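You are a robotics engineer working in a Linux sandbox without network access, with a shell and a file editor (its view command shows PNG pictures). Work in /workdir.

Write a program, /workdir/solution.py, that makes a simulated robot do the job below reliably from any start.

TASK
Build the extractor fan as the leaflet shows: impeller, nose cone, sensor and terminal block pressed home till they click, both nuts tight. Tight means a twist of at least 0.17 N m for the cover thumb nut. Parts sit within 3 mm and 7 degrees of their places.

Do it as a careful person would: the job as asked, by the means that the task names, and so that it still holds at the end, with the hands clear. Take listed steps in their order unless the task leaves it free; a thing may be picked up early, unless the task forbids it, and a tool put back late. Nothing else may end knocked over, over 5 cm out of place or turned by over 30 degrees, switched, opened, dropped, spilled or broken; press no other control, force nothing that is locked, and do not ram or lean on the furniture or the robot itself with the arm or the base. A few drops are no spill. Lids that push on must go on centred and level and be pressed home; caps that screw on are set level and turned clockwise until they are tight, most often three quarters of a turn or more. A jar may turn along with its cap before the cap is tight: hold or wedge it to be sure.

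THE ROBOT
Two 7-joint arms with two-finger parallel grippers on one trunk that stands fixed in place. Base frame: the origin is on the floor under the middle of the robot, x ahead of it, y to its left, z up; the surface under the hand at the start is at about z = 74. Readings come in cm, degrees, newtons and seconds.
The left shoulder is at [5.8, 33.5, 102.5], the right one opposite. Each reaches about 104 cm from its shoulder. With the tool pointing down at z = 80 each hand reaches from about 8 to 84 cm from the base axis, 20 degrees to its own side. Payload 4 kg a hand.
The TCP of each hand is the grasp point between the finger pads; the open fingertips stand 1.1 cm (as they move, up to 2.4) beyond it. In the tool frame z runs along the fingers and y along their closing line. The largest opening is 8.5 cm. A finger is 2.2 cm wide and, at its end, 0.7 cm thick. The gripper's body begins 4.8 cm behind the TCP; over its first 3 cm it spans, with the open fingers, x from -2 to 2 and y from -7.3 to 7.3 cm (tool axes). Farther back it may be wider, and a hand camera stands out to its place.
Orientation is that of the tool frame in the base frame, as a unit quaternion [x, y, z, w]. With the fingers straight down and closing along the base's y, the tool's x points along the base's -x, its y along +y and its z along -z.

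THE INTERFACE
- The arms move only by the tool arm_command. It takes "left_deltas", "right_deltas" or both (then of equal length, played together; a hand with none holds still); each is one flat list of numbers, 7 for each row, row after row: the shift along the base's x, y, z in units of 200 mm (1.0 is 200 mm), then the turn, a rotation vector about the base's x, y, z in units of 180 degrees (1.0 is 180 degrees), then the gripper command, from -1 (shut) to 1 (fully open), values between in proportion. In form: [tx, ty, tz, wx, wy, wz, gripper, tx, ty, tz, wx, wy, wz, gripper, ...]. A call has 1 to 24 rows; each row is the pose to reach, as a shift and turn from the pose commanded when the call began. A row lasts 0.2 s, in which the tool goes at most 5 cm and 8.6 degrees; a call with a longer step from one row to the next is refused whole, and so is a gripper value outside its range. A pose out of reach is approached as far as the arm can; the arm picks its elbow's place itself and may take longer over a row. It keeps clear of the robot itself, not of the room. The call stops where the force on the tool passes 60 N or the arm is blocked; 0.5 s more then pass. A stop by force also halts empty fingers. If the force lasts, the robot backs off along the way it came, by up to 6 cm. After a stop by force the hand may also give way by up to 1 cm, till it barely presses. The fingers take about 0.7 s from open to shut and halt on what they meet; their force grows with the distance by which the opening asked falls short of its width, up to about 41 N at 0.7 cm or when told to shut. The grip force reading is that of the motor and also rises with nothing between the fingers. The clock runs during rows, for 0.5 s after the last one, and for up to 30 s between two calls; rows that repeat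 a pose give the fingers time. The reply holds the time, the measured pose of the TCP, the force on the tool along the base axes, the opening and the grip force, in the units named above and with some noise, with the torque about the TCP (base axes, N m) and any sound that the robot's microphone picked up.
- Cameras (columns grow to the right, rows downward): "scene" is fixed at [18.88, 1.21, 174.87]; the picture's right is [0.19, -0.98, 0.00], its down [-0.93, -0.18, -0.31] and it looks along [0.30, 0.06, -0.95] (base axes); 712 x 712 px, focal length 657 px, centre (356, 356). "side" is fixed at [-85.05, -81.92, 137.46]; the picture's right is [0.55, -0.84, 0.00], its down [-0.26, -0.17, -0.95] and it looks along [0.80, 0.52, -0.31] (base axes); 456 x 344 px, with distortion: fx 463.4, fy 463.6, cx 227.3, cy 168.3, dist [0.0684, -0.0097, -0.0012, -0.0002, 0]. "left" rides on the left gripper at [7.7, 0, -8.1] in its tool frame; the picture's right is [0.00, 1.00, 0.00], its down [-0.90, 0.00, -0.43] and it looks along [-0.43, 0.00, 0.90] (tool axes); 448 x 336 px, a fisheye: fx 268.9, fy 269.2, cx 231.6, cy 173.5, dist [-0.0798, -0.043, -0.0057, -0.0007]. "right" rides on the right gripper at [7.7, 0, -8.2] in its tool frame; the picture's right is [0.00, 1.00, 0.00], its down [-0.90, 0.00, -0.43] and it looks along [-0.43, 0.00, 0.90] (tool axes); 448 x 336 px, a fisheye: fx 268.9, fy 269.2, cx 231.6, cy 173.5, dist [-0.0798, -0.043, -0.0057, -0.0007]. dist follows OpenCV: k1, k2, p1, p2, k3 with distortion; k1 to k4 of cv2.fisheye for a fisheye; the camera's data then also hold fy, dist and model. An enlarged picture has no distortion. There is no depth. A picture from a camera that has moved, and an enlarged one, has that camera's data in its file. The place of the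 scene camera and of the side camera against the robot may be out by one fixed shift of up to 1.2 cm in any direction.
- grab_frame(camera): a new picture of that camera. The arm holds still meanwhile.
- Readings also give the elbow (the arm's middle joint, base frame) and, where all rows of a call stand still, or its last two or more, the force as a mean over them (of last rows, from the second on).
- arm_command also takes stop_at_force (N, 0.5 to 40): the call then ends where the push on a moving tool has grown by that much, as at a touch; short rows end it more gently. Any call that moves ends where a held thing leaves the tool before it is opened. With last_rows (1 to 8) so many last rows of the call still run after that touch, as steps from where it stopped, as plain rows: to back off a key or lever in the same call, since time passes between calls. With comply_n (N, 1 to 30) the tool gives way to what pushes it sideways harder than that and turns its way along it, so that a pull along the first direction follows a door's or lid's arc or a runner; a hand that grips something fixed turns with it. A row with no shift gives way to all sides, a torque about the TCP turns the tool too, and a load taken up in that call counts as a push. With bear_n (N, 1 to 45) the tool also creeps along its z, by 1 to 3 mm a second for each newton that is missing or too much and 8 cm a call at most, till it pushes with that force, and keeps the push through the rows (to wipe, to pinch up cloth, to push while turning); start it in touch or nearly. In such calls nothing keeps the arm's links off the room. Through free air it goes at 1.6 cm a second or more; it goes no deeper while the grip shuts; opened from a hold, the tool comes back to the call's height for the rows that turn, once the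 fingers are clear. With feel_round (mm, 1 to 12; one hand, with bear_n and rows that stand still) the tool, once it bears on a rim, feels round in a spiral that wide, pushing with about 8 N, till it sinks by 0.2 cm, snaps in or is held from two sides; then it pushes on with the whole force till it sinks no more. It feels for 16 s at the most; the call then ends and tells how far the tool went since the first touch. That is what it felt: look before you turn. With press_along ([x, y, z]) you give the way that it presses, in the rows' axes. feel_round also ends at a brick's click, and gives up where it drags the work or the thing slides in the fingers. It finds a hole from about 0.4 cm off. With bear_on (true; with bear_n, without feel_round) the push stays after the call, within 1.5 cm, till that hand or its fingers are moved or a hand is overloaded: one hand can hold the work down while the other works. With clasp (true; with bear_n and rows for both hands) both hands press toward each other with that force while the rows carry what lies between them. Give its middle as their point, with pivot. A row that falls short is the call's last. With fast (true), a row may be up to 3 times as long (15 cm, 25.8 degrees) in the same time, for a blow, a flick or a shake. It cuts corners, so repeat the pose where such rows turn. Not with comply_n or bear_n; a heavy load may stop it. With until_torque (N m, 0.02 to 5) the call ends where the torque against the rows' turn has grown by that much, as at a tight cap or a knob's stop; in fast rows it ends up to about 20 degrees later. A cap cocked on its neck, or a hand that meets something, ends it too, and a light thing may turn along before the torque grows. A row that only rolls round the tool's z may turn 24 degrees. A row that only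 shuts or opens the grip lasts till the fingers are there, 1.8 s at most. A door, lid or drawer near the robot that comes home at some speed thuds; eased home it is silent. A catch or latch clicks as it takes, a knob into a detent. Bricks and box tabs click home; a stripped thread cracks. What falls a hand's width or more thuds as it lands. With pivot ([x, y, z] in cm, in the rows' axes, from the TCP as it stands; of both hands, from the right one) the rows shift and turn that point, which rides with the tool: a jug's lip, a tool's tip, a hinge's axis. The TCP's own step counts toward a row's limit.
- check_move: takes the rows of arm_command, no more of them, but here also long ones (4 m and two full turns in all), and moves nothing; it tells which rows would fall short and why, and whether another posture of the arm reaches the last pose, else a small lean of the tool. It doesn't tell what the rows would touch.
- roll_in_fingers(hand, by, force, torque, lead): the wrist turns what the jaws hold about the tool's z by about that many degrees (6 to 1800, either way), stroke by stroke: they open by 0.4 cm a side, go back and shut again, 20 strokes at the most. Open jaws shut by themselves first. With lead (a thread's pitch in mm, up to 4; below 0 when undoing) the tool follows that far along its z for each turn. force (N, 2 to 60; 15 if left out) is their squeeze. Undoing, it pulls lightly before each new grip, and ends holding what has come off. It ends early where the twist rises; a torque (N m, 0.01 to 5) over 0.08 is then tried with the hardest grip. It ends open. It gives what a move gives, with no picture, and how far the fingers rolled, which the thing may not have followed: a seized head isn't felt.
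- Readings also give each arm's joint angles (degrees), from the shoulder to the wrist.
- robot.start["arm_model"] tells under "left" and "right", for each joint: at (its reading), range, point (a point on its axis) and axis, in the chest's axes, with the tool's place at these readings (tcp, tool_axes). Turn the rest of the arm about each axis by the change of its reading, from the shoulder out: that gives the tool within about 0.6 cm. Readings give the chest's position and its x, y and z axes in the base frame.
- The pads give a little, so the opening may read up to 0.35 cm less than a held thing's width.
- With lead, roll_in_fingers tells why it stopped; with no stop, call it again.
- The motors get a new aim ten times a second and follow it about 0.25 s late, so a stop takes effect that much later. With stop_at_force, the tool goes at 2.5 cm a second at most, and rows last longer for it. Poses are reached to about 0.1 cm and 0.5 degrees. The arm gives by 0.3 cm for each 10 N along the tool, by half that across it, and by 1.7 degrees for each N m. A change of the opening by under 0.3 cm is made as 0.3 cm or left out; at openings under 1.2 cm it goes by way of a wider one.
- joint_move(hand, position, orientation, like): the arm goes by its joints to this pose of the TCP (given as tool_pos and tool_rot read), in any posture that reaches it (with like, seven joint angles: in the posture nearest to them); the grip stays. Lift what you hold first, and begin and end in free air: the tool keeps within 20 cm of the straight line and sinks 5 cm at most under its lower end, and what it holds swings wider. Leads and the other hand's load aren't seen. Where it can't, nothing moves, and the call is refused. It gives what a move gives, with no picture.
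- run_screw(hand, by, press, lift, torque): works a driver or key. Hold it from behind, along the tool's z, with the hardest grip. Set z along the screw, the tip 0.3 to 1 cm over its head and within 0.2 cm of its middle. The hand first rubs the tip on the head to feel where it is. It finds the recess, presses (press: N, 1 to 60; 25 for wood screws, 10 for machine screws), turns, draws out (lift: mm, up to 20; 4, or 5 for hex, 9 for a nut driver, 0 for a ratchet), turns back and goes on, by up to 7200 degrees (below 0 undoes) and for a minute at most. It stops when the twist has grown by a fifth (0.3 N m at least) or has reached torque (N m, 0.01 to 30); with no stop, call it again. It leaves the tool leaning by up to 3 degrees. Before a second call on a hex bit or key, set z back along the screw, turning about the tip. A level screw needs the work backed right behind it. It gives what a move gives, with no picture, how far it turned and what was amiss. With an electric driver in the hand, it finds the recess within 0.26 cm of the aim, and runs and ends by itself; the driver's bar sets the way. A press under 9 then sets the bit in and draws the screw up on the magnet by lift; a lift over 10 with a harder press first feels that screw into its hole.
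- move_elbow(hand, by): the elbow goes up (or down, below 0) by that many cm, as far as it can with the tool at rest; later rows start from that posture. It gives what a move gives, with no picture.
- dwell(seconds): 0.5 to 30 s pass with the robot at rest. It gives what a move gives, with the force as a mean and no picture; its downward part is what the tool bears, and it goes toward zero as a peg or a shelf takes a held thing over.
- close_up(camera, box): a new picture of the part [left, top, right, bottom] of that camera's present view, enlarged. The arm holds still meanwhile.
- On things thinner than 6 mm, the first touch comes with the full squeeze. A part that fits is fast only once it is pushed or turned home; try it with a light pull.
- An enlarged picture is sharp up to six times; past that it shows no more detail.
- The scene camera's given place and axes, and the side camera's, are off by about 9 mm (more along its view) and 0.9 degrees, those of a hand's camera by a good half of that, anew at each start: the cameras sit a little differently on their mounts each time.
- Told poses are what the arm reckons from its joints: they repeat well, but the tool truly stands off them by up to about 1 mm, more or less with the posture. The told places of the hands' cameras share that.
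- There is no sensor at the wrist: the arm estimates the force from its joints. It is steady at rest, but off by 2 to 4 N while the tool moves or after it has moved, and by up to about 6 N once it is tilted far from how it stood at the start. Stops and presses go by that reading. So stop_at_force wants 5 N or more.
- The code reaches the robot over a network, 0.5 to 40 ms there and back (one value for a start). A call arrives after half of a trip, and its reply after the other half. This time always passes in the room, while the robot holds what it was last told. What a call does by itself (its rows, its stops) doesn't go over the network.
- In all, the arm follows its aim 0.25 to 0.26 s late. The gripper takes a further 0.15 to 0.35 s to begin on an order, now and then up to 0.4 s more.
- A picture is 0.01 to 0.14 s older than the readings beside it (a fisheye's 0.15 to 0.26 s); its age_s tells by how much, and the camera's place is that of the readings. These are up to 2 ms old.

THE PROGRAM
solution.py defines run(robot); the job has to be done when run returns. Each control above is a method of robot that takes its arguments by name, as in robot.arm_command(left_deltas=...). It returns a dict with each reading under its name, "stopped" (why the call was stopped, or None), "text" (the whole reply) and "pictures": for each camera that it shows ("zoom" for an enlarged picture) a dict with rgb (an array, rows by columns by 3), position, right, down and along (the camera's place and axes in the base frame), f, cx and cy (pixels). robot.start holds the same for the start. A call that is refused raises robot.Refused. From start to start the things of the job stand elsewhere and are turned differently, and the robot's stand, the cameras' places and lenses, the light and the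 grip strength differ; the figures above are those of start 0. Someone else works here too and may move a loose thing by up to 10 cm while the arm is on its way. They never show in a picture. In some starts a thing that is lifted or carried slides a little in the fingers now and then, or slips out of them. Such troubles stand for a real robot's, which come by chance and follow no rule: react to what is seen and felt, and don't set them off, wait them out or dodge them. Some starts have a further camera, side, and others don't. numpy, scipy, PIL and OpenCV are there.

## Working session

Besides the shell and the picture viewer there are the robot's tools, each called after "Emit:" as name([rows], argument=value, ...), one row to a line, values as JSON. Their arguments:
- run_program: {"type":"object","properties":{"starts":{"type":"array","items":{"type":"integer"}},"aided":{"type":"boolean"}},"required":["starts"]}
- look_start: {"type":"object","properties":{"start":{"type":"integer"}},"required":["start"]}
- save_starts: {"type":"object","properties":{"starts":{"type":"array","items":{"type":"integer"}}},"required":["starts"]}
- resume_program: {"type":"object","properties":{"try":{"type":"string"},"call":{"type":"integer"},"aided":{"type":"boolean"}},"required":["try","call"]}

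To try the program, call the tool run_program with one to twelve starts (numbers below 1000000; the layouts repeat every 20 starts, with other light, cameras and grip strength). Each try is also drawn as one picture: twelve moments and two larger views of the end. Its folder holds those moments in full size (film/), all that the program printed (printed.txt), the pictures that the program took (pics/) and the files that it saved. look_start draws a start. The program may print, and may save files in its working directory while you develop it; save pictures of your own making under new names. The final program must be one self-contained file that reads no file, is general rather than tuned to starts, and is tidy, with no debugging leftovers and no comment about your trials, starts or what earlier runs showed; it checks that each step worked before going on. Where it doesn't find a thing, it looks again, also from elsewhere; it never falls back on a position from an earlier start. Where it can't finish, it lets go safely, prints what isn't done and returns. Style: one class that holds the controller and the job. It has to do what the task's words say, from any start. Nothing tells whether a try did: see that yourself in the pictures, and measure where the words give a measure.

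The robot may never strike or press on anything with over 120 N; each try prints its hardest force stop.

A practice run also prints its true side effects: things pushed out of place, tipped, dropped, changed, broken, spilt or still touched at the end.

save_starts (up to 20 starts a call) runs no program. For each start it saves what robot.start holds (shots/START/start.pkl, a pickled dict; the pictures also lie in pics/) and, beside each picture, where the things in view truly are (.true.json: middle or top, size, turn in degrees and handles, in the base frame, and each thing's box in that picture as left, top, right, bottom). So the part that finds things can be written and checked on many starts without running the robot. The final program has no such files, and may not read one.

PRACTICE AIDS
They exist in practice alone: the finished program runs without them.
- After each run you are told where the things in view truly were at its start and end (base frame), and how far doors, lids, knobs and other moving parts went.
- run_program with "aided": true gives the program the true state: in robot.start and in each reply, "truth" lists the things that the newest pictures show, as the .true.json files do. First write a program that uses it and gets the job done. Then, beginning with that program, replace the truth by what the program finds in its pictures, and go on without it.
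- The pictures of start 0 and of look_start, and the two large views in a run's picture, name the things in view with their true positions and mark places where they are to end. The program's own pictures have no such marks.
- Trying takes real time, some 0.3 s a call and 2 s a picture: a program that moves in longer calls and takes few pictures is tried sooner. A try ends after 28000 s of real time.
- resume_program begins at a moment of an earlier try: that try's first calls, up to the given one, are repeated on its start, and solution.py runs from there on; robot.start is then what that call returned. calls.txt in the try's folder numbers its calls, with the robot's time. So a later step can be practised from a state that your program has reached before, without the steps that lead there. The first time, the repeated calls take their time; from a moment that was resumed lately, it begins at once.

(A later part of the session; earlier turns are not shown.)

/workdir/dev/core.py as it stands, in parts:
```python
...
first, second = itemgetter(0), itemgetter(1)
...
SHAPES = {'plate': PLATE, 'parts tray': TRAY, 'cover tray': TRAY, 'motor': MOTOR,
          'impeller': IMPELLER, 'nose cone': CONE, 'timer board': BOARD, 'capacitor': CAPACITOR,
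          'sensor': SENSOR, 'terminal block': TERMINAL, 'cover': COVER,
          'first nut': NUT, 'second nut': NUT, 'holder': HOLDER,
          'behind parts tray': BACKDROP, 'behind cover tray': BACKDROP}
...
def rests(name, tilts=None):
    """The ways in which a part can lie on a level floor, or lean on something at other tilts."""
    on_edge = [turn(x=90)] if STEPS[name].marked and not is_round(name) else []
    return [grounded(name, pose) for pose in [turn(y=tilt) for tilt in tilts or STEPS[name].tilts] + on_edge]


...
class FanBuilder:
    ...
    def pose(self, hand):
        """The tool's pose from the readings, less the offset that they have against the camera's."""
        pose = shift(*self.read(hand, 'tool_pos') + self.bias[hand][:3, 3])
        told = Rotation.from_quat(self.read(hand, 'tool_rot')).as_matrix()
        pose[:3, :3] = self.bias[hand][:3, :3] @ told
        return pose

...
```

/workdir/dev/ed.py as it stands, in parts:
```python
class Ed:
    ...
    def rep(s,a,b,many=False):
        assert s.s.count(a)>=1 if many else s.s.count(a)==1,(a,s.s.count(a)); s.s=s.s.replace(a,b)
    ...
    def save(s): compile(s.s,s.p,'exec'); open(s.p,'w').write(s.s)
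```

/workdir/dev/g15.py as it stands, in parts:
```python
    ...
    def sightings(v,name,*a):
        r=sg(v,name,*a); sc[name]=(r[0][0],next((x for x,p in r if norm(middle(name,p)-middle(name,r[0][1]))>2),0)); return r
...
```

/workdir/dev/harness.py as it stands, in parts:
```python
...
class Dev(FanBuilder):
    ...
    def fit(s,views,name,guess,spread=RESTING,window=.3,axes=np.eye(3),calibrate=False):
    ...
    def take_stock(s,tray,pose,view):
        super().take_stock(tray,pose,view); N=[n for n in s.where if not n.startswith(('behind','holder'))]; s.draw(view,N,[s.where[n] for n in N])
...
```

```bash
cd /workdir/dev; for f in harness.py full.py drop.py stop.py r1.py r2.py g13.py g14.py g15.py vload.py; do echo "=== $f"; cat $f; done
```

```text
=== harness.py


# ================= dev harness =================
import pickle, time, os, traceback, builtins
from PIL import Image
TN={'plate':'fan back plate','parts tray':'fan parts tray','cover tray':'fan cover tray','motor':'fan motor','impeller':'impeller','nose cone':'nose cone','timer board':'timer board','capacitor':'capacitor','sensor':'humidity sensor','terminal block':'terminal block','cover':'fan cover','first nut':'cover thumb nut','second nut':'cover thumb nut'}
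np.set_printoptions(precision=2,suppress=True,linewidth=200,legacy='1.25')
LOG=[]
def log(*a):
    if not LOG: LOG.append(open('log.txt','a'))
    LOG[0].write(' '.join(f'{x:.2f}' if isinstance(x,(float,np.floating)) else str(x) for x in a)+'\n'); LOG[0].flush()
def print(*a): builtins.print(*a); log('!!',*a)
class Spy:
    def __init__(s,r): s.r=r; s.start=r.start; s.Refused=r.Refused; s.n=0; s.truth={}; s.fresh={}; s.note(r.start)
    def note(s,rep):
        for t in rep.get('truth') or []:
            if t['name']!='cover thumb nut': s.truth[t['name']]=t; s.fresh[t['name']]=s.n
        n=[t for t in rep.get('truth') or [] if t['name']=='cover thumb nut']
        if n: s.truth['nuts']=n; s.fresh['cover thumb nut']=s.n
    def __getattr__(s,k):
        def f(**a):
            try: rep=getattr(s.r,k)(**a)
            except s.Refused as e: s.n+=1; log(s.n,k,'REFUSED',e); raise
            s.n+=1; s.note(rep)
            h=a.get('hand') or ('left' if 'left_deltas' in a else 'right' if 'right_deltas' in a else None)
            line=f"{s.n} {k} { {x:(len(v)//7 if x.endswith('deltas') else v) for x,v in a.items()} }"
            if h: line+=f" t={rep.get('time')} pos={rep.get(h+'_tool_pos')} F={rep.get(h+'_ft_force')} T={rep.get(h+'_ft_torque')} w={rep.get(h+'_opening')} g={rep.get(h+'_gripper_force')} q={rep.get(h+'_joint angles')}"
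            extra=[l[:150] for l in rep['text'].split('\n') if not l.startswith(('left','right','time','chest','truth'))] if k not in('close_up','grab_frame') else []
            log(line+(' || '+' '.join(extra) if extra else ''))
            return rep
        return f
class Dev(FanBuilder):
    keep=True; depth=0
    def __init__(s,robot):
        if 'pictures' not in robot.start or 'arm_model' not in robot.start or robot.start.get('time',0)>0:
            s.robot=None; s.raw=robot; return
        super().__init__(Spy(robot)); s.start0={k:v for k,v in robot.start.items() if k in('arm_model','chest position')}
    def log(s,*a): log('#',*a)
    def mark(s,tag):
        s.call('dwell',seconds=.5); st={k:v for k,v in s.__dict__.items() if k not in('robot','raw')}; st['n']=s.robot.n
        st['readings']={k:v for k,v in s.readings.items() if k!='pictures'}
        pickle.dump(st,open(f'mark_{s.robot.n}.pkl','wb')); s.log('MARK',tag,s.robot.n,'t',s.readings['time'],'cpu',time.process_time())
    def resume(s,path):
        st=pickle.load(open(path,'rb')); now=s.raw.start; s.robot=Spy(s.raw); s.robot.n=st.pop('n')
        s.barred=[]; s.__dict__.update(st); s.robot.start=s.start0; s.readings.update(now)
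    def picture(s,hand,point,size):
        v=super().picture(hand,point,size); v.n=s.robot.n
        if s.keep:
            d=dict(v.__dict__); d.pop('image'); d['rgb']=cv2.imencode('.jpg',v.rgb,[1,97,cv2.IMWRITE_JPEG_SAMPLING_FACTOR,cv2.IMWRITE_JPEG_SAMPLING_FACTOR_444])[1]
            pickle.dump(dict(view=d,mount=dict(s.mount),white=dict(s.white),where=dict(s.where),held=dict(s.held),seated=dict(s.seated),table=s.table,truth=dict(s.robot.truth)),open(f'view{s.robot.n:04d}.pkl','wb'))
        return v
    def draw(s,view,name,pose,tag=''):
        im=cv2.resize((255*(view.rgb/255)**.7).astype(np.uint8),None,fx=1.5,fy=1.5,interpolation=cv2.INTER_CUBIC)
        for nm,ps in (zip(name,pose) if isinstance(name,list) else [(name,pose)]):
            E=outline(SHAPES[nm],carry(inv(ps),s.camera(view)[:3,3])); P=carry(ps,E[:,:3]); P=P[s.in_sight(view,P,nm)]
            for u in (s.project(view,P)[0]+.5)*1.5-.5: cv2.circle(im,tuple(np.round(u*16).astype(int)),14,(255,0,255),-1,cv2.LINE_AA,4)
        if tag is not None: Image.fromarray(im).save(f'd{view.n:04d}{tag}.jpg',quality=85)
        return im
    def err(s,name,pose):
        c=carry(pose,(0,0,SHAPES[name].height/2)); T=s.robot.truth
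        L=T.get('nuts',[]) if 'nut' in name else [T[TN[name]]] if TN.get(name) in T else []
        if not L: return ''
        t=min(L,key=lambda t:norm(c-t['centre'])); return f"| err{(c-t['centre']).round(2)} yaw={t['yaw']} tilt={t['tilt']} foot={t['foot_top_z'][0]}"
    def fit(s,views,name,guess,spread=RESTING,window=.3,axes=np.eye(3),calibrate=False):
        p,sh=super().fit(views,name,guess,spread,window,axes,calibrate)
        who=traceback.extract_stack(limit=2)[0].name
        if who=='<genexpr>': who=traceback.extract_stack(limit=3)[0].name
        if who=='measure': s.tries.append(sh)
        elif who in('examine','best_fits'): s.exam=(views,name); s.fits.append((round(sh,2),round(float(p[2,2]),2)))
        elif who!='calibrate' or calibrate:
            s.log(f'fit[{who}]',name,float(sh),axes.T@(middle(name,p)-middle(name,guess)),(axes.T@turn_between(guess,p)).round(1),s.err(name,p))
            if s.keep and who!='take_stock': s.draw(views[0],name,p)
        if calibrate: m=inv(MOUNT)@s.mount[views[0].hand]; s.log('mount',len(views),m[:3,3],turn_between(np.eye(4),m),'table',p[2,3],'bright',views[1].rgb.mean(),'noise',views[1].noise)
        return p,sh
    def scan(s,view,name,*a,**k):
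        s.depth+=1
        try: r=super().scan(view,name,*a,**k)
        finally: s.depth-=1
        who=traceback.extract_stack(limit=2)[0].name
        if not s.depth and who not in('calibrate','examine'): s.log(f'scan[{who}]',name,np.array([x for x,_ in r]),s.err(name,r[0][1]))
        return r
    def take_stock(s,tray,pose,view):
        super().take_stock(tray,pose,view); N=[n for n in s.where if not n.startswith(('behind','holder'))]; s.draw(view,N,[s.where[n] for n in N])
    def examine(s,hand,name,centre):
        s.fits=[]; p,sh=super().examine(hand,name,centre); r=sh>=.55; s.log('EXAMINE',name,centre,r,[(round(sh,2),0)],'rest',s.fits[-1:],*((s.err(name,p),'my tilt',round(np.degrees(np.arccos(np.clip(p[2,2],-1,1))))) if r else ()))
        if r:
            for v in s.exam[0]: s.draw(v,name,p)
        s.exam=None; return p,sh
    def measure(s,view,name,known):
        s.tries=[]; who=traceback.extract_stack(limit=2)[0].name
        try: p=super().measure(view,name,known)
        except Mishap: s.log(f'fit[{who}]',name,'LOST',max(s.tries),s.err(name,known)); s.draw(view,name,known); raise
        s.log(f'fit[{who}]',name,float(max(s.tries)),middle(name,p)-middle(name,known),turn_between(known,p).round(1),s.err(name,p)); s.draw(view,name,p); return p
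    def check_load(s,hand):
        super().check_load(hand); l=s.held[hand]; s.log('LOAD',l.name,s.err(l.name,s.pose(hand)@l.pose))
    def marks(s,*a):
        r=super().marks(*a); s.log('marks',r); return r
    def choose(s,hand,name,grasps,pose):
        g=super().choose(hand,name,grasps,pose); who=traceback.extract_stack(limit=2)[0].name
        if who!='<lambda>' and hasattr(g,'tool'): s.log('choose',who,hand,name,grasps.__name__,g.cost,'open',g.opening,'hd',round(azimuth(g.tool[:,0])),'lean',round(np.degrees(np.arcsin(g.tool[2,0]))),'strain',s.strain(hand,g.tool))
        return g
    def install(s,name):
        s.mark('install '+name); return super().install(name)
    def insert(s,hand):
        s.mark('insert'); return super().insert(hand)
    def screw_on(s,name):
        s.mark('screw'); super().screw_on(name)
        h=list(s.busy)[0]; s.picture(h,s.where[name][:3,3],13); s.log('nut end',s.err(name,s.where[name]),s.err('cover',s.where['cover']))
    def unwind(s,hand):
        s.log('UNWIND',hand); super().unwind(hand)
    def shove(s,hand,name):
        s.log('UNWIND-no: SHOVE',name); super().shove(hand,name)
    def wiggle(s,hand):
        z=s.pose(hand)[2,3]; super().wiggle(hand); s.log('UNWIND-no: WIGGLE',s.held[hand].name,'sank',z-s.pose(hand)[2,3])
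    def prepare(s):
        if not s.worker: super().prepare()
def main(robot,path=None):
    s=Dev(robot)
    if path: s.resume(path)
    try: s.build()
    except Exception: print(traceback.format_exc()); raise
    s.log('END t',s.readings['time'],'cpu',time.process_time())
=== full.py
def run(robot): main(robot)
=== drop.py
class Drop(Dev):
    todo=list(STEPS); inserting=False; rng=None; span=(.15,1.)
    def insert(s,hand):
        s.inserting=True
        try: return super().insert(hand)
        finally: s.inserting=False
    def follow(s,hand,poses,**o):
        l=s.held[hand]
        if l and s.inserting and l.name in Drop.todo and len(poses)>6:
            Drop.todo.remove(l.name); Drop.rng=Drop.rng or np.random.default_rng(int(abs(s.where['plate'][0,3])*1e4))
            k=int(len(poses)*Drop.rng.uniform(*Drop.span)); poses=poses+poses[-1:]*4
            if k>16: super().follow(hand,poses[:k-8]); poses=poses[k-8:]; k=8
            a=s.aim[hand]; rows=[np.r_[(p[:3,3]-a[:3,3])/20,turn_between(a,p)/180,(0 if i<k-2 else min(l.width+2,8.5))/4.25-1] for i,p in enumerate(poses[:k+3])]
            s.held[hand]=None; s.call('arm_command',**{hand+'_deltas':np.ravel(rows).tolist()}); s.aim[hand]=s.pose(hand); s.asked[hand]=l.width+2
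            s.last_seen=middle(l.name,s.aim[hand]@l.pose); s.log('UNWIND-no: DROP',l.name,'from',middle(l.name,poses[k]@l.pose),'plate frame',carry(inv(s.where['plate']),middle(l.name,poses[k]@l.pose)))
            raise Mishap(f'the {l.name} was DROPPED')
        return super().follow(hand,poses,**o)
    def persist(s,task,recovery=lambda:None,attempts=None):
        name=list(STEPS)[len(s.finished)]
        if name=='impeller' and 'motor' not in s.seated or name=='nose cone' and 'impeller' not in s.seated or 'nut' in name and 'cover' not in s.seated: return
        try: return super().persist(task,recovery,Drop.todo.count(name)+4)
        except Mishap: print('FAILED',name); s.let_go()
    def search(s,hand,name):
        s.mark('search '+name); return super().search(hand,name)
def main(robot,path=None):
    s=Drop(robot)
    if path: s.resume(path)
    try: s.build()
    except Exception: print(traceback.format_exc()); raise
    s.log('END t',s.readings['time'],'cpu',time.process_time())
=== stop.py
class Done(Exception): pass
def only(names):
    inst=Dev.install
    def install(s,name):
        if name not in names: raise Done
        return inst(s,name)
    Dev.install=install
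    b=Dev.build
    def build(s):
        try: b(s)
        except Done: print('done with',names)
    Dev.build=build
=== r1.py
def run(robot):
    only(['motor']); main(robot,'/workdir/runs/034_start17/mark_80.pkl')
=== r2.py
def run(robot):
    Drop.todo=['motor']*6+['impeller']*4+['nose cone']*4; Drop.span=(.3,1.); only(Drop.todo[:]); main(robot)
=== g13.py
"""g13.py run... : redo every examine offline"""
from vload import *
import re,time,glob,os
from PIL import Image
TN={'motor':'fan motor','impeller':'impeller','nose cone':'nose cone','timer board':'timer board','capacitor':'capacitor','sensor':'humidity sensor','terminal block':'terminal block','cover':'fan cover'}
def cases(run):
    N=[]
    for l in open(f'/workdir/runs/{run}/log.txt'):
        m=re.match(r'(\d+) close_up',l)
        if m: N.append(int(m[1]))
        m=re.match(r'# EXAMINE ([a-z ]+) \[([^\]]*)\] (True|False) \[\(',l)
        if m: yield m[1],np.array(m[2].split(),float),(N[-2:] if int(run[:3])<38 else [N[-3],N[-1],N[-2]]),m[3]
if __name__=='__main__':
  for run in sys.argv[1:]:
    seen=[]
    for name,c,N,was in cases(run):
        s,v1,T=load(f'/workdir/runs/{run}/view{N[1]:04d}.pkl'); v0=load(f'/workdir/runs/{run}/view{N[0]:04d}.pkl')[1]
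        V=iter([v0,load(f'/workdir/runs/{run}/view{N[2]:04d}.pkl')[1] if int(run[:3])>37 else v0,v1]); s.look=lambda *a:next(V); s.bearing=lambda *a:0; s.where.pop(name,None)
        L=T['nuts'] if 'nut' in name else [T[TN[name]]]; t=min(L,key=lambda t:norm(c-t['centre'])); there=norm((c-t['centre'])[:2])
        key=(name,tuple(np.round(c/2)),tuple(np.round(t['centre'])) if there<4 else 0)
        if key in seen or there>4 and was=='False' and (len(seen)%4 or os.environ.get('POS')): seen.append(key); continue
        seen.append(key); F=[]; f0=s.fit
        def fit(*a,**k): r=f0(*a,**k); F.append(r); return r
        s.fit=fit; t0=time.process_time(); p,shr=s.examine('left',name,c); r=shr>=.55; dt=time.process_time()-t0
        sh=sorted([round(float(x[1]),2) for x in F if norm(middle(name,x[0])-c)<4])[::-1]
        msg=f'{run} {N[1]} {name} off={there:.1f} was={was} now={r} {sh[:4]} {dt:.0f}s'
        if r:
            msg+=f" err={norm(middle(name,p)-t['centre']):.2f} tilt={np.degrees(np.arccos(np.clip(p[2,2],-1,1))):.0f}/{t['tilt']}"
            Image.fromarray(np.hstack([draw(s,v,[(name,p)],1) for v in(v0,v1)])).save(f'/tmp/ex_{run}_{N[1]}.jpg')
        print(msg,flush=True)
=== g14.py
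"""g14.py run... : rank of the true place among the search candidates"""
from g13 import *
def overviews(run):
    L=open(f'/workdir/runs/{run}/log.txt').read().split('\n'); name=None; seen=set()
    for i,l in enumerate(L):
        m=re.match(r'# MARK (search|install) ([a-z ]+) \d',l)
        if m: name=m[2]
        m=re.match(r'(\d+) close_up',l)
        if m and L[i+1].startswith('# scan[<genexpr>] '+str(name)): yield name,int(m[1])
if __name__=='__main__':
  for run in sys.argv[1:]:
    seen=set()
    for name,n in overviews(run):
        s,v,T=load(f'/workdir/runs/{run}/view{n:04d}.pkl'); s.where.pop(name,None)
        cam=s.camera(v); c=cam[:3,3]+cam[:3,2]*(74-cam[2,3])/cam[2,2]
        L=T['nuts'] if 'nut' in name else [T[TN[name]]]
        L=[t for t in L if all(norm(middle(o,p)-t['centre'])>1.5 for o,p in s.where.items() if SHAPES[o] is SHAPES[name])] or L
        t=L[0]; key=(name,tuple(np.round(t['centre'])),tuple(np.round(c/5)))
        if np.abs((c-t['centre'])[:2]).max()>15 or key in seen: continue
        seen.add(key); t0=time.process_time()
        F=s.sightings(v,name,c,16,leanings(name,45)); pts=[]
        for sc,p in F:
            q=middle(name,p)
            if all(norm((q-o)[:2])>1.5 for _,o in pts): pts.append((sc,q))
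        hit=[(i,round(sc,2),round(float(norm((q-t['centre'])[:2])),1)) for i,(sc,q) in enumerate(pts) if norm((q-t['centre'])[:2])<2.7]
        other=[round(sc,2) for sc,q in pts if norm((q-t['centre'])[:2])>=2.7][:3]
        print(run[:3],run[-2:],n,name,'tilt',t['tilt'],'r',round(norm(np.subtract(t['centre'],s.where['plate'][:3,3])[:2])),'hit',hit[:1],'false',other,f'{time.process_time()-t0:.0f}s',flush=True)
=== g15.py
"""g15.py run... : redo the first take_stock of both trays"""
from g13 import *
for run in sys.argv[1:]:
    L=open(f'/workdir/runs/{run}/log.txt').read().split('\n'); N=[int(l.split()[0]) for i,l in enumerate(L[:-1]) if 'close_up' in l and L[i+1].startswith('# scan[find_tray]')][:2]
    if len(N)<2: continue
    s,_,T=load(f'/workdir/runs/{run}/view{N[1]:04d}.pkl'); out=[]
    s.table_for={'left':s.table,'right':s.table}; sg=s.sightings; sc={}
    def sightings(v,name,*a):
        r=sg(v,name,*a); sc[name]=(r[0][0],next((x for x,p in r if norm(middle(name,p)-middle(name,r[0][1]))>2),0)); return r
    s.sightings=sightings
    for n,tray in zip(N,('cover tray','parts tray')):
        v=load(f'/workdir/runs/{run}/view{n:04d}.pkl')[1]; t=T.get('fan '+tray)
        c=np.r_[t['centre'][:2],s.table]; pose=s.fit([v],tray,s.scan(v,tray,np.eye(4),c,5,2)[0][1])[0]; s.take_stock(tray,pose,v)
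    for name in STEPS:
        if name not in s.where: out.append(f'{name}:MISSING'); continue
        Ls=T['nuts'] if 'nut' in name else [T[TN[name]]]; d=min(norm((middle(name,s.where[name])-t['centre'])[:2]) for t in Ls)
        out.append(f"{name.split()[-1][:3]} {sc[name][0]:.2f}/{sc[name][1]:.2f}"+(f' ERR{d:.1f}' if d>.4 else ''))
    print(run[-7:],*out,flush=True)
=== vload.py
import sys,pickle,cv2,numpy as np
sys.path[:0]=['/workdir/dev']
import core; from core import *
np.set_printoptions(precision=2,suppress=True,linewidth=200,legacy='1.25')
def load(p):
    d=pickle.load(open(p,'rb')); v=dict(d['view']); v['rgb']=cv2.imdecode(v['rgb'],1)
    v['image']=cv2.GaussianBlur(10*np.sqrt(v['rgb'].astype(np.float32)+4),(0,0),.8)
    s=FanBuilder.__new__(FanBuilder)
    for k in('mount','white','where','held','seated','table'): setattr(s,k,d[k])
    return s,Record(**v),d['truth']
def draw(s,view,items,scale=1.5):
    im=cv2.resize((255*(view.rgb/255)**.7).astype(np.uint8),None,fx=scale,fy=scale,interpolation=cv2.INTER_CUBIC)
    for nm,ps in items:
        E=outline(SHAPES[nm],carry(inv(ps),s.camera(view)[:3,3])); P=carry(ps,E[:,:3]); P=P[s.in_sight(view,P,nm)]
        for u in (s.project(view,P)[0]+.5)*scale-.5: cv2.circle(im,tuple(np.round(u*16).astype(int)),16,(255,0,255),-1,cv2.LINE_AA,4)
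    return im
```

```bash
cd /workdir/dev; cat mock.py; cat ../ev.sh ../dv.sh; cat ed.py; ls ../runs
```

```text
"""kinematic mock: mock.py S [part-to-drop|- [seed]] ; vision = truth"""
import sys,pickle,builtins; sys.path[:0]=['/workdir/dev']
import core; from core import *
from off import world
from kin2 import track,fk
def same(a,b): return SHAPES[a] is SHAPES[b]
class Bot:
    class Refused(Exception): pass
    def __init__(s,S,drop,seed):
        s.start=pickle.load(open(f'/workdir/shots/{S}/start.pkl','rb')); s.W=world(S); s.T=s.W.where; s.rng=np.random.default_rng(seed); s.drop=list(drop); s.notes=[]
        for n in('sensor','terminal block'):
            for _ in range(2000):
                p=turned(n,s.T[n],(0,0,s.rng.uniform(0,360)))
                if s.W.clearance(hull(n,p),[n])>-.03: break
            s.T[n]=p
        s.q={h:np.array(s.start[h+'_joint angles']) for h in SIDE}; s.cmd={h:s.W.pose(h) for h in SIDE}; s.pos=dict(s.cmd); s.w={h:8.5 for h in SIDE}; s.F={h:0. for h in SIDE}; s.hold={h:None for h in SIDE}; s.t=0; s.snapped=set(); s.tight=set(); s.order=[]; s.rows=0; s.ymax=0; s.uy=0
    def rep(s,**k):
        r=dict(time=s.t,stopped=None,text=''); r.update(k)
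        for h in SIDE: r.update({h+'_tool_pos':s.pos[h][:3,3].copy(),h+'_tool_rot':Rotation.from_matrix(s.pos[h][:3,:3]).as_quat(),h+'_ft_force':(0,0,s.F[h]),h+'_opening':s.w[h],h+'_joint angles':s.q[h]})
        return r
    def dwell(s,seconds): s.t+=seconds; return s.rep()
    def joint_move(s,hand,position,orientation,like):
        for t in np.linspace(0,1,12):
            T,J,_=fk(s.start,hand,s.q[hand]*(1-t)+t*np.array(like)); pts=carry(T,wire(gripper(8.5))); s.uy=max(s.uy,np.abs(J[:,1]).max(),np.abs(pts[:,1]).max()-5)
            if s.W.clearance(pts)<2: s.notes.append(f'UNWHIT{s.t:.0f}:{t:.2f}:{s.W.clearance(pts):.1f}:{T[:3,3].round()}:'+min(s.T,key=lambda m:s.W.clearance(pts,[o for o in s.T if o!=m])))
        s.q[hand]=np.array(like); s.cmd[hand]=s.pos[hand]=s.W.home[hand]; s.t+=8
        if s.t>20: s.notes.append(f'unwind{s.t:.0f}')
        return s.rep()
    def over_seat(s,n,p):
        for m in STEPS:
            seat=s.T['plate']@STEPS[m].seat
            if same(m,n) and norm((p-seat)[:2,3])<.3 and p[2,2]>.99: return seat[2,3]+(.6 if SHAPES[n] is NUT else 0)
    def between(s,h,p,w):
        pad=carry(p,[(x,0,fingertip(w)-z) for x in(-1,0,1) for z in(.2,.6)])
        n=min(STEPS,key=lambda n:(round(distance(carry(inv(s.T[n]),pad),SHAPES[n].solids),1),-s.T[n][2,3])); return n if distance(carry(inv(s.T[n]),pad),SHAPES[n].solids)<.6 else None
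    def arm_command(s,left_deltas=None,right_deltas=None,stop_at_force=None):
        h='left' if left_deltas else 'right'; R=np.reshape(left_deltas or right_deltas,(-1,7)); assert len(R)<=24
        c0=s.cmd[h]; P=[frame(c0[:3,3]+20*r[:3],180*r[3:6])@shift(*-c0[:3,3])@c0 for r in R]
        for a,b in zip([c0]+P,P):
            if norm((a-b)[:3,3])>5 or norm(turn_between(a,b))>8.6: raise s.Refused('step too long')
        s.t+=.5; heard=None; w=(R[0,6]+1)*4.25
        if w>.5 and s.hold[h]:
            n=s.hold[h][0]; s.hold[h]=None; z=s.over_seat(n,s.T[n])
            if z is None: s.T[n]=settled(n,s.T[n],s.W.floor(middle(n,s.T[n])))
            else: s.T[n]=level(s.T[n],z); s.order.append(n); s.W.seated.update({n:0} if n=='cover' else {})
        if w<.5 and not s.hold[h] and s.w[h]>.5 and len(R)==1 and norm(R[0,:3])<1e-6 and (n:=s.between(h,s.pos[h],s.w[h])):
            g=inv(s.pos[h])@s.T[n]; s.hold[h]=(n,g); s.rows=0; s.when=s.rng.integers(4,26)
            s.w[h]=np.ptp(hull(n,g)[:,1]) if n not in('cover','impeller') else STEPS[n].grips[0][1]
        elif not s.hold[h]: s.w[h]=w
        f0=s.F[h]
        for p in P:
            s.t+=.2; s.cmd[h]=p; up=0; n=None
            if s.hold[h]:
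                n,g=s.hold[h]; q=p@g; z=s.over_seat(n,q); up=max(0,z-q[2,3] if z else s.W.floor(middle(n,q))-hull(n,q)[:,2].min())
            elif s.w[h]==0:
                tip=carry(p,(0,0,fingertip(0))); L=[(hull(m,s.T[m])[:,2].max(),m) for m in STEPS if norm(tip[:2]-middle(m,s.T[m])[:2])<1]
                if L: z,n=max(L); up=max(0,z-tip[2])
                if L and up>.1 and n not in s.order: s.T[n]=shift(*(p-s.pos[h])[:2,3])@s.T[n]; s.notes.append('drag')
            s.pos[h]=shift(z=up)@p; s.F[h]=15*up
            if s.hold[h]: s.T[n]=s.pos[h]@g; s.rows+=1
            if n and STEPS[n].clicks and s.F[h]>{'impeller':44,'nose cone':12,'sensor':25,'terminal block':35}[n] and n not in s.snapped: s.snapped.add(n); heard='snap'
            s.q[h]=track(s.start,h,s.q[h],p,its=2); got,J,_=fk(s.start,h,s.q[h]); s.ymax=max(s.ymax,np.abs(J[:,1]).max()) if s.t>20 else 0
            if norm((got-p)[:3,3])>.3 or norm(turn_between(got,p))>1 or s.q[h][5]<5: s.notes.append(f'joint{s.t:.0f}')
            pts=carry(s.pos[h],wire(gripper(s.w[h]))); ig=[n] if n else []
            c=s.W.clearance(pts,ig+['motor']*('impeller' in s.order))
            if c<-.02 or pts[:,2].min()<74: s.notes.append(f'hit{s.t:.0f}:{c:.2f}:'+min(s.T,key=lambda m:s.W.clearance(pts,[o for o in s.T if o!=m])))
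            if s.hold[h] and s.drop and s.drop[0]==n and s.rows>=s.when:
                s.drop.pop(0); s.hold[h]=None; s.w[h]=0; c=middle(n,s.T[n]); ways=rests(n)+[grounded(n,turn(x=180))]*(n in("sensor","terminal block"))
                if n=='timer board': ways=ways[1:]
                if n=="impeller": ways=ways[:1]
                for k in range(2000):
                    xy=c+s.rng.normal(0,1.5+k/100,3); q=turn(z=s.rng.uniform(0,360))@ways[s.rng.integers(len(ways))]; q=shift(*(xy-middle(n,q))[:2],s.W.floor(xy))@q
                    if s.W.clearance(np.vstack([hull(n,q),middle(n,q)]),[n])>.02 and all(distance(carry(inv(q),hull(o,s.T[o])),SHAPES[n].bulk)>0 for o in s.T if o!=n): break
                s.T[n]=q; s.notes.append(f'DROP {n} up={q[2,2]:.0f} floor={s.W.floor(xy)-74:.1f} {carry(inv(s.T["plate"]),xy)[:2].round(1)}'); s.cmd[h]=s.pos[h]; return s.rep(stopped='left the tool')
            if s.F[h]>(f0+stop_at_force if stop_at_force else 60):
                s.cmd[h]=s.pos[h]; s.F[h]=0
                if not stop_at_force: s.notes.append('FORCE')
                return s.rep(stopped='force',heard=heard)
        return s.rep(heard=heard)
    def roll_in_fingers(s,hand,by,force,torque,lead):
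        n=s.between(hand,s.pos[hand],2.5); z=74+7.29; new=s.T[n][2,3]-by/3600; s.T[n]=level(s.T[n],max(new,z)); s.t+=10
        if new<z and torque>.2: s.tight.add(n)
        return s.rep(stopped='the twist rose' if new<z else None)
class M(FanBuilder):
    def picture(s,hand,point,size):
        if not s.still: s.call('dwell',seconds=.5)
        l=carry(inv(s.pose(hand)@MOUNT),point)
        if abs(l[0]/l[2])>1 or abs(l[1]/l[2])>.7: s.robot.notes.append(f'offview{s.robot.t:.0f}')
        return Record(hand=hand,tool=s.pose(hand))
    def calibrate(s,hand): s.find_plate(hand); s.table_for[hand]=74.
    def scan(s,view,name,rest,centre,reach,count=1,fine=False,sweep=360):
        T=s.robot.T; L=[]
        for n in T:
            if same(n,name) and (np.abs((middle(n,T[n])-centre)[:2])<reach).all() and abs(abs(T[n][2,2])-abs(rest[2,2]))<.3:
                p=T[n]
                if n in STEPS and STEPS[n].marked and abs(p[2,2])<.5 and s.robot.rng.random()<.5 and not fine: p=turned(n,p,(0,0,180))
                if n in STEPS and STEPS[n].marked and abs(p[2,2])>.5 and p[2,2]*rest[2,2]<0: p=turned(n,p,180*p[:3,0])
                if n in STEPS and STEPS[n].marked and fine and p[:3,2]@rest[:3,2]<0: p=turned(n,p,180*p[:3,0])
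                L.append((1.,p))
        return L+[(.2,shift(*centre-middle(name,rest)*(1,1,0))@rest)]
    def fit(s,views,name,guess,spread=None,window=.3,axes=None,calibrate=False):
        T=s.robot.T; L=[]
        for n in T:
            if same(n,name) and norm(middle(n,T[n])-middle(n,guess))<.9:
                P=[T[n]]+([turned(n,T[n],a*T[n][:3,0]) for a in((90,180,270) if n=='terminal block' else(180,))] if n in STEPS and STEPS[n].marked else [])
                for p in P:
                    if p[:3,2]@guess[:3,2]>.93:
                        q=p@turn(z=azimuth((inv(p)@guess)[:,0])) if SHAPES[n].period<180 else max((p,p@turn(z=180)),key=lambda q:q[:,0]@guess[:,0])
                        return q,.9
        return guess,.2
    def marks(s,view,name,pose):
        t=s.camera(view)[:3,3]-carry(pose,(0,0,SHAPES[name].height))
        return None if pose[:3,2]@t/norm(t)<.25 else .5*(pose[:3,2]@s.robot.T[name][:3,2]>.9)
def trial(S,drop=(),seed=0,only=None):
    b=Bot(S,drop,seed); out=[]; core.print=lambda *a:out.append(' '.join(map(str,a))); m=M(b)
    if only:
        m.prepare(); m.prepare=lambda:0; names=list(STEPS); k=names.index(only)
        for n in names[:k]: b.T[n]=b.T['plate']@STEPS[n].seat; m.seated[n]=STEPS[n].seat; m.finished.append(n); b.order.append(n); m.clicked.add(n)
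        if k>7: b.W.seated['cover']=0
        m.note_plate(m.where['plate']); inst=m.install
        class Done(Exception): pass
        def install(n):
            if n!=only: raise Done
            inst(n)
        m.install=install
        try: m.build()
        except Done: out.append('ok')
    else: m.build()
    return f'{S}/{seed} t={b.t:.0f} y={b.ymax:.0f}/{b.uy:.0f} unw={sum(x[:3]=="unw" for x in b.notes)} '+' '.join(out).replace('Trouble: the ','')[:110]+' | '+' '.join([x for x in dict.fromkeys(b.notes) if x[:5] not in('joint','unwin')][:4])
if __name__=='__main__':
    a=sys.argv[1:]
    for S in eval(a[0]):
        if len(a)>1:
            for n in a[1].split(','): builtins.print(trial(S%20,[n],S,n),flush=True)
        else: builtins.print(trial(S%20,(),S),flush=True)
#!/bin/bash
# ev.sh run : events only
grep -E '^(!!|# (MARK install|UNWIND|EXAMINE|choose|marks|nut end|mount|END))|heard|roll_in|REFUSED|left the|no longer' /workdir/runs/$1*/log.txt | sed 's/arm_command //; s/left_deltas/L/; s/right_deltas/R/; s/ q=\[[^]]*\]//; s/ T=\[[^]]*\]//; s/the force on the tool changed.*/F/; s/stop_at_force/sf/; s/ pos=\[[^]]*\]//' | tr -d "'" | cut -c1-${2:-200}
#!/bin/bash
# dv.sh run : drop events
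grep -E '^(!!|# (UNWIND-no|EXAMINE.*True|choose pick|END))|REFUSED|left the' /workdir/runs/$1/log.txt | sed -E 's/\[\(([0-9.]+), ([-0-9.]+)\).*\] rest/\1,\2 rest/; s/ foot=[0-9.]+//; s/UNWIND-no: //; s/choose pick //; s/_grasps//; s/ q=\[[^]]*\]//; s/ T=\[[^]]*\]//' | grep -v "was DROPPED" | uniq | cut -c1-${2:-150}
class Ed:
    def __init__(s,p='/workdir/dev/core.py'): s.p=p; s.s=open(p).read()
    def rep(s,a,b,many=False):
        assert s.s.count(a)>=1 if many else s.s.count(a)==1,(a,s.s.count(a)); s.s=s.s.replace(a,b)
    def between(s,a,b,new):
        i=s.s.index(a); j=s.s.index(b,i); s.s=s.s[:i]+new+s.s[j:]
    def save(s): compile(s.s,s.p,'exec'); open(s.p,'w').write(s.s)
002_start1
003_start1
004_start1
005_start1
006_start1
007_start1
008_start0
009_start0
010_start0
011_start0
012_start0
013_start0
014_start0
015_start0
016_start0
017_start0
018_start1
018_start3
018_start4
018_start5
019_start3
020_start3
021_start4
022_start4
023_start4
024_start1
024_start5
025_start2
025_start9
026_start10
026_start2
026_start6
027_start6
028_start11
028_start2
028_start7
028_start8
029_start11
030_start11
031_start2
032_start2
033_start12
033_start13
033_start14
033_start15
034_start16
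034_start17
034_start18
034_start19
035_start17
036_start20
036_start21
037_start23
037_start24
037_start25
037_start26
```

```bash
cd /workdir/dev; export OMP_NUM_THREADS=1; python3 - <<'E'
from ed import Ed
e=Ed()
e.rep("""        \"\"\"Notes where a tray and its parts lie; a larger part claims its place before a smaller one.\"\"\"""",
"""        \"\"\"Notes where a tray and its parts lie; coloured and large parts claim their places first.\"\"\"""")
e.rep("""        for name in sorted(names, key=lambda name: -SHAPES[name].radius):
            score, seen = self.sightings(view, name, pose[:3, 3], 20, rests(name)[:1])[0]
            if score > (.55 if SHAPES[name].hue is None else .7):
""","""        coloured = [name for name in names if SHAPES[name].hue is not None and SHAPES[name].band is None]
        for name in sorted(names, key=lambda name: (name not in coloured, -SHAPES[name].radius)):
            score, seen = self.sightings(view, name, pose[:3, 3], 20, rests(name)[:1])[0]
            if score > (.7 if name in coloured else .55):
""")
e.save()
E
L=($(cd ../runs; ls -d 025* 028* 03[3467]*)); (python3 g15.py ${L[@]:0:10} > /tmp/a.txt 2>&1 &) ; python3 g15.py ${L[@]:10} > /tmp/b.txt 2>&1; sleep 20; cat /tmp/a.txt /tmp/b.txt
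```

```text
_start2 mot 0.78/0.53 imp 1.41/0.00 con 0.93/0.55 boa 0.93/0.68 cap 1.11/0.82 sen 1.62/0.53 blo 1.75/0.49 cov 0.88/0.00 nut 0.88/0.80 nut 0.80/0.38
_start9 mot 0.85/0.38 imp 1.34/0.00 con 0.91/0.51 boa 0.80/0.53 cap 1.03/0.76 sen 1.73/0.00 blo 1.84/0.53 cov 0.88/0.00 nut 0.90/0.76 nut 0.76/0.32
start11 mot 0.85/0.50 imp 1.46/0.00 con 0.93/0.19 boa 0.97/0.28 cap 1.07/0.83 sen 1.76/0.58 blo 1.81/0.53 cov 0.89/0.00 nut 0.90/0.88 nut 0.88/0.18
_start2 mot 0.79/0.54 imp 1.41/0.00 con 0.94/0.54 boa 0.96/0.66 cap 1.11/0.85 sen 1.61/0.51 blo 1.76/0.48 cov 0.88/0.00 nut 0.88/0.79 nut 0.79/0.37
_start7 mot 0.84/0.46 imp 1.48/0.00 con 0.93/0.52 boa 0.96/0.60 cap 1.27/0.83 sen 1.74/0.00 blo 1.81/0.51 cov 0.88/0.00 nut 0.87/0.86 nut 0.86/0.40
_start8 mot 0.81/0.55 imp 1.50/0.00 con 0.93/0.51 boa 0.78/0.61 cap 1.00/0.80 sen 1.68/0.60 blo 1.76/0.50 cov 0.88/0.00 nut 0.83/0.73 nut 0.73/0.25
start12 mot 0.78/0.54 imp 1.40/0.00 con 0.92/0.53 boa 0.80/0.58 cap 1.13/0.82 sen 1.61/0.58 blo 1.81/0.43 cov 0.88/0.00 nut 0.89/0.88 nut 0.88/0.29
start13 mot 0.82/0.49 imp 1.52/0.00 con 0.94/0.53 boa 0.87/0.61 cap 1.08/0.75 sen 1.72/0.00 blo 1.75/0.52 cov 0.88/0.00 nut 0.86/0.83 nut 0.83/0.17
start14 mot 0.86/0.56 imp 1.45/0.00 con 0.95/0.52 boa 0.89/0.63 cap 1.14/0.85 sen 1.75/0.59 blo 1.81/0.54 cov 0.89/0.00 nut 0.81/0.72 nut 0.72/0.30
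start15 mot 0.90/0.48 imp 1.40/0.00 con 0.95/0.47 boa 0.75/0.43 cap 1.28/0.83 sen 1.77/0.00 blo 1.80/0.51 cov 0.88/0.00 nut 0.86/0.81 nut 0.81/0.30
start16 mot 0.85/0.45 imp 1.48/0.00 con 0.92/0.53 boa 0.78/0.58 cap 1.27/0.78 sen 1.70/0.00 blo 1.82/0.50 cov 0.89/0.00 nut 0.83/0.83 nut 0.83/0.13
start17 mot 0.83/0.52 imp 1.50/0.00 con 0.95/0.45 boa 0.94/0.48 cap 1.37/0.84 sen 1.75/0.00 blo 1.75/0.52 cov 0.89/0.00 nut 0.85/0.81 nut 0.81/0.14
start18 mot 0.85/0.56 imp 1.53/0.00 con 0.94/0.32 boa 0.93/0.34 cap 0.97/0.71 sen 1.70/0.52 blo 1.77/0.54 cov 0.88/0.00 nut 0.89/0.80 nut 0.80/0.36
start19 mot 0.84/0.60 imp 1.45/0.00 con 0.94/0.55 boa 0.87/0.64 cap 1.11/0.83 sen 1.69/0.61 blo 1.82/0.53 cov 0.89/0.00 nut 0.78/0.77 nut 0.77/0.30
start20 mot 0.83/0.42 imp 1.43/0.00 con 0.94/0.52 boa 0.87/0.71 cap 1.14/0.81 sen 1.72/0.58 blo 1.82/0.50 cov 0.89/0.00 nut 0.85/0.79 nut 0.79/0.38
start21 mot 0.82/0.61 imp 1.51/0.00 con 0.94/0.51 boa 0.75/0.61 cap 1.19/0.85 sen 1.73/0.00 blo 1.77/0.52 cov 0.88/0.00 nut 0.84/0.73 nut 0.73/0.31
start23 mot 0.82/0.58 imp 1.54/0.00 con 0.95/0.53 boa 0.84/0.71 cap 1.16/0.84 sen 1.74/0.00 blo 1.76/0.53 cov 0.89/0.00 nut 0.88/0.78 nut 0.78/0.16
start24 mot 0.85/0.44 imp 1.32/0.00 con 0.91/0.53 boa 0.73/0.63 cap 1.11/0.81 sen 1.68/0.57 blo 1.81/0.52 cov 0.89/0.00 nut 0.85/0.80 nut 0.80/0.28
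start25 mot 0.81/0.51 imp 1.50/0.00 con 0.94/0.54 boa 0.93/0.26 cap 1.16/0.82 sen 1.67/0.61 blo 1.77/0.50 cov 0.89/0.00 nut 0.85/0.81 nut 0.81/0.16
start26 mot 0.81/0.47 imp 1.43/0.00 con 0.92/0.46 boa 0.80/0.66 cap 1.21/0.77 sen 1.70/0.00 blo 1.82/0.00 cov 0.89/0.00 nut 0.86/0.71 nut 0.71/0.31
```

```bash
cd /workdir/dev; grep -n "def take_stock" -A 22 core.py; grep -n "def look_again" -A 14 core.py; awk 'length>120' core.py | wc -l
```

```text
956:    def take_stock(self, tray, pose, view):
957-        """Notes where a tray and its parts lie; coloured and large parts claim their places first."""
958-        self.table = self.table_for[view.hand]
959-        self.where[tray] = pose
960-        angle = max((0, 90, 180, 270), key=lambda angle: (pose @ turn(z=angle))[0, 0])
961-        self.where['behind ' + tray] = pose @ turn(z=angle) @ shift(x=18 if angle % 180 else 15) @ turn(y=27)
962-        names = [name for name in STEPS if STEPS[name].tray == tray and name not in self.seated]
963-        for name in names:
964-            self.where.pop(name, None)
965-        coloured = [name for name in names if SHAPES[name].hue is not None and SHAPES[name].band is None]
966-        for name in sorted(names, key=lambda name: (name not in coloured, -SHAPES[name].radius)):
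967-            score, seen = self.sightings(view, name, pose[:3, 3], 20, rests(name)[:1])[0]
968-            if score > (.7 if name in coloured else .55):
969-                self.where[name] = self.fit([view], name, seen, window=.4)[0]
970-        if 'timer board' in self.where:
971-            self.where.setdefault('holder', self.where['timer board'])
972-
973-    def search(self, hand, name):
974-        """Looks for a part wherever and however it may lie, first round where it was last and at its seat."""
975-        home, plate = self.where[STEPS[name].tray][:3, 3], self.where['plate'][:3, 3]
976-        seat = middle(name, self.where['plate'] @ STEPS[name].seat)
977-        tried, best = [], (None, 0)
978-        for centre in (self.last_seen, home, plate, home + (0, 22 * SIDE[hand], 0), home - (16, 0, 0),
1442:    def look_again(self, name):
1443-        """After a mishap anything may have moved, and a fallen part may hide the plate or the tray."""
1444-        tray = STEPS[name].tray
1445-        hand, known = self.worker[tray], self.where[tray]
1446-        with suppress(Mishap):
1447-            self.find_plate(hand)
1448-        view = self.overview(hand, known[:3, 3])
1449-        score, pose = self.scan(view, tray, np.eye(4), known[:3, 3], 12, 2)[0]
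1450-        self.take_stock(tray, self.fit([view], tray, pose if score > .7 else known)[0], view)
1451-        if name not in self.clicked:
1452-            self.seated.pop(name, None)
1453-            self.where.pop(name, None)
1454-
1455-    def persist(self, task, recovery=lambda: None, attempts=6):
1456-        for attempt in range(attempts):
3
```

```bash
cd /workdir/dev; export OMP_NUM_THREADS=1; python3 - <<'E'
from ed import Ed
e=Ed()
e.rep("def take_stock(self, tray, pose, view):","def take_stock(self, tray, pose, view, lost=None):")
e.rep("""        coloured = [name for name in names if SHAPES[name].hue is not None and SHAPES[name].band is None]
        for name in sorted(names, key=lambda name: (name not in coloured, -SHAPES[name].radius)):
            score, seen = self.sightings(view, name, pose[:3, 3], 20, rests(name)[:1])[0]
            if score > (.7 if name in coloured else .55):
""","""        coloured = [name for name in names if SHAPES[name].hue is not None and SHAPES[name].band is None]
        for name in sorted(names, key=lambda name: (name not in coloured, -SHAPES[name].radius)):
            score, seen = self.sightings(view, name, pose[:3, 3], 20, rests(name)[:1])[0]
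            if score > .55 and name != lost:
""")
e.rep("""        self.take_stock(tray, self.fit([view], tray, pose if score > .7 else known)[0], view)
        if name not in self.clicked:
            self.seated.pop(name, None)
            self.where.pop(name, None)
""","""        if name not in self.clicked:
            self.seated.pop(name, None)
        self.take_stock(tray, self.fit([view], tray, pose if score > .7 else known)[0], view, name)
""")
e.save()
E
sed -i 's/def take_stock(s,tray,pose,view):/def take_stock(s,tray,pose,view,*a):/; s/super().take_stock(tray,pose,view);/super().take_stock(tray,pose,view,*a);/' harness.py
(POS=1 timeout 560 python3 g13.py 037_start23 037_start24 034_start17 > /tmp/a.txt 2>&1 &); POS=1 timeout 560 python3 g13.py 037_start26 037_start25 > /tmp/b.txt 2>&1; cat /tmp/a.txt /tmp/b.txt
```

```text
037_start23 105 motor off=2.6 was=True now=True [0.88, 0.87, 0.87, 0.87] 12s err=0.07 tilt=90/90
037_start23 205 motor off=1.5 was=True now=True [0.9, 0.9, 0.9, 0.9] 12s err=0.12 tilt=90/90
037_start23 255 motor off=1.9 was=True now=True [0.9, 0.9, 0.9, 0.89] 21s err=0.11 tilt=90/90
037_start23 313 motor off=0.1 was=True now=True [0.9, 0.9, 0.89, 0.89] 21s err=0.08 tilt=3/3
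037_start23 343 motor off=0.6 was=True now=True [0.91, 0.9, 0.9, 0.9] 11s err=0.08 tilt=32/32
037_start23 745 motor off=24.6 was=True now=False [0.44, 0.33, 0.29, 0.28] 10s
037_start26 113 motor off=0.1 was=True now=True [0.82, 0.81, 0.81, 0.81] 12s err=0.03 tilt=0/0
037_start26 270 motor off=1.6 was=True now=True [0.69, 0.68, 0.68, 0.68] 21s err=1.50 tilt=83/97
037_start26 406 motor off=3.9 was=True now=True [0.86, 0.85, 0.84, 0.83] 21s err=0.11 tilt=138/138
037_start26 924 motor off=0.2 was=False now=False [0.0, 0.0, 0.0, 0.0] 9s
037_start25 92 motor off=18.9 was=True now=False [0.62, 0.55, 0.54, 0.53] 11s
037_start25 283 motor off=0.2 was=False now=True [0.83, 0.83, 0.83, 0.82] 21s err=0.10 tilt=29/29
```

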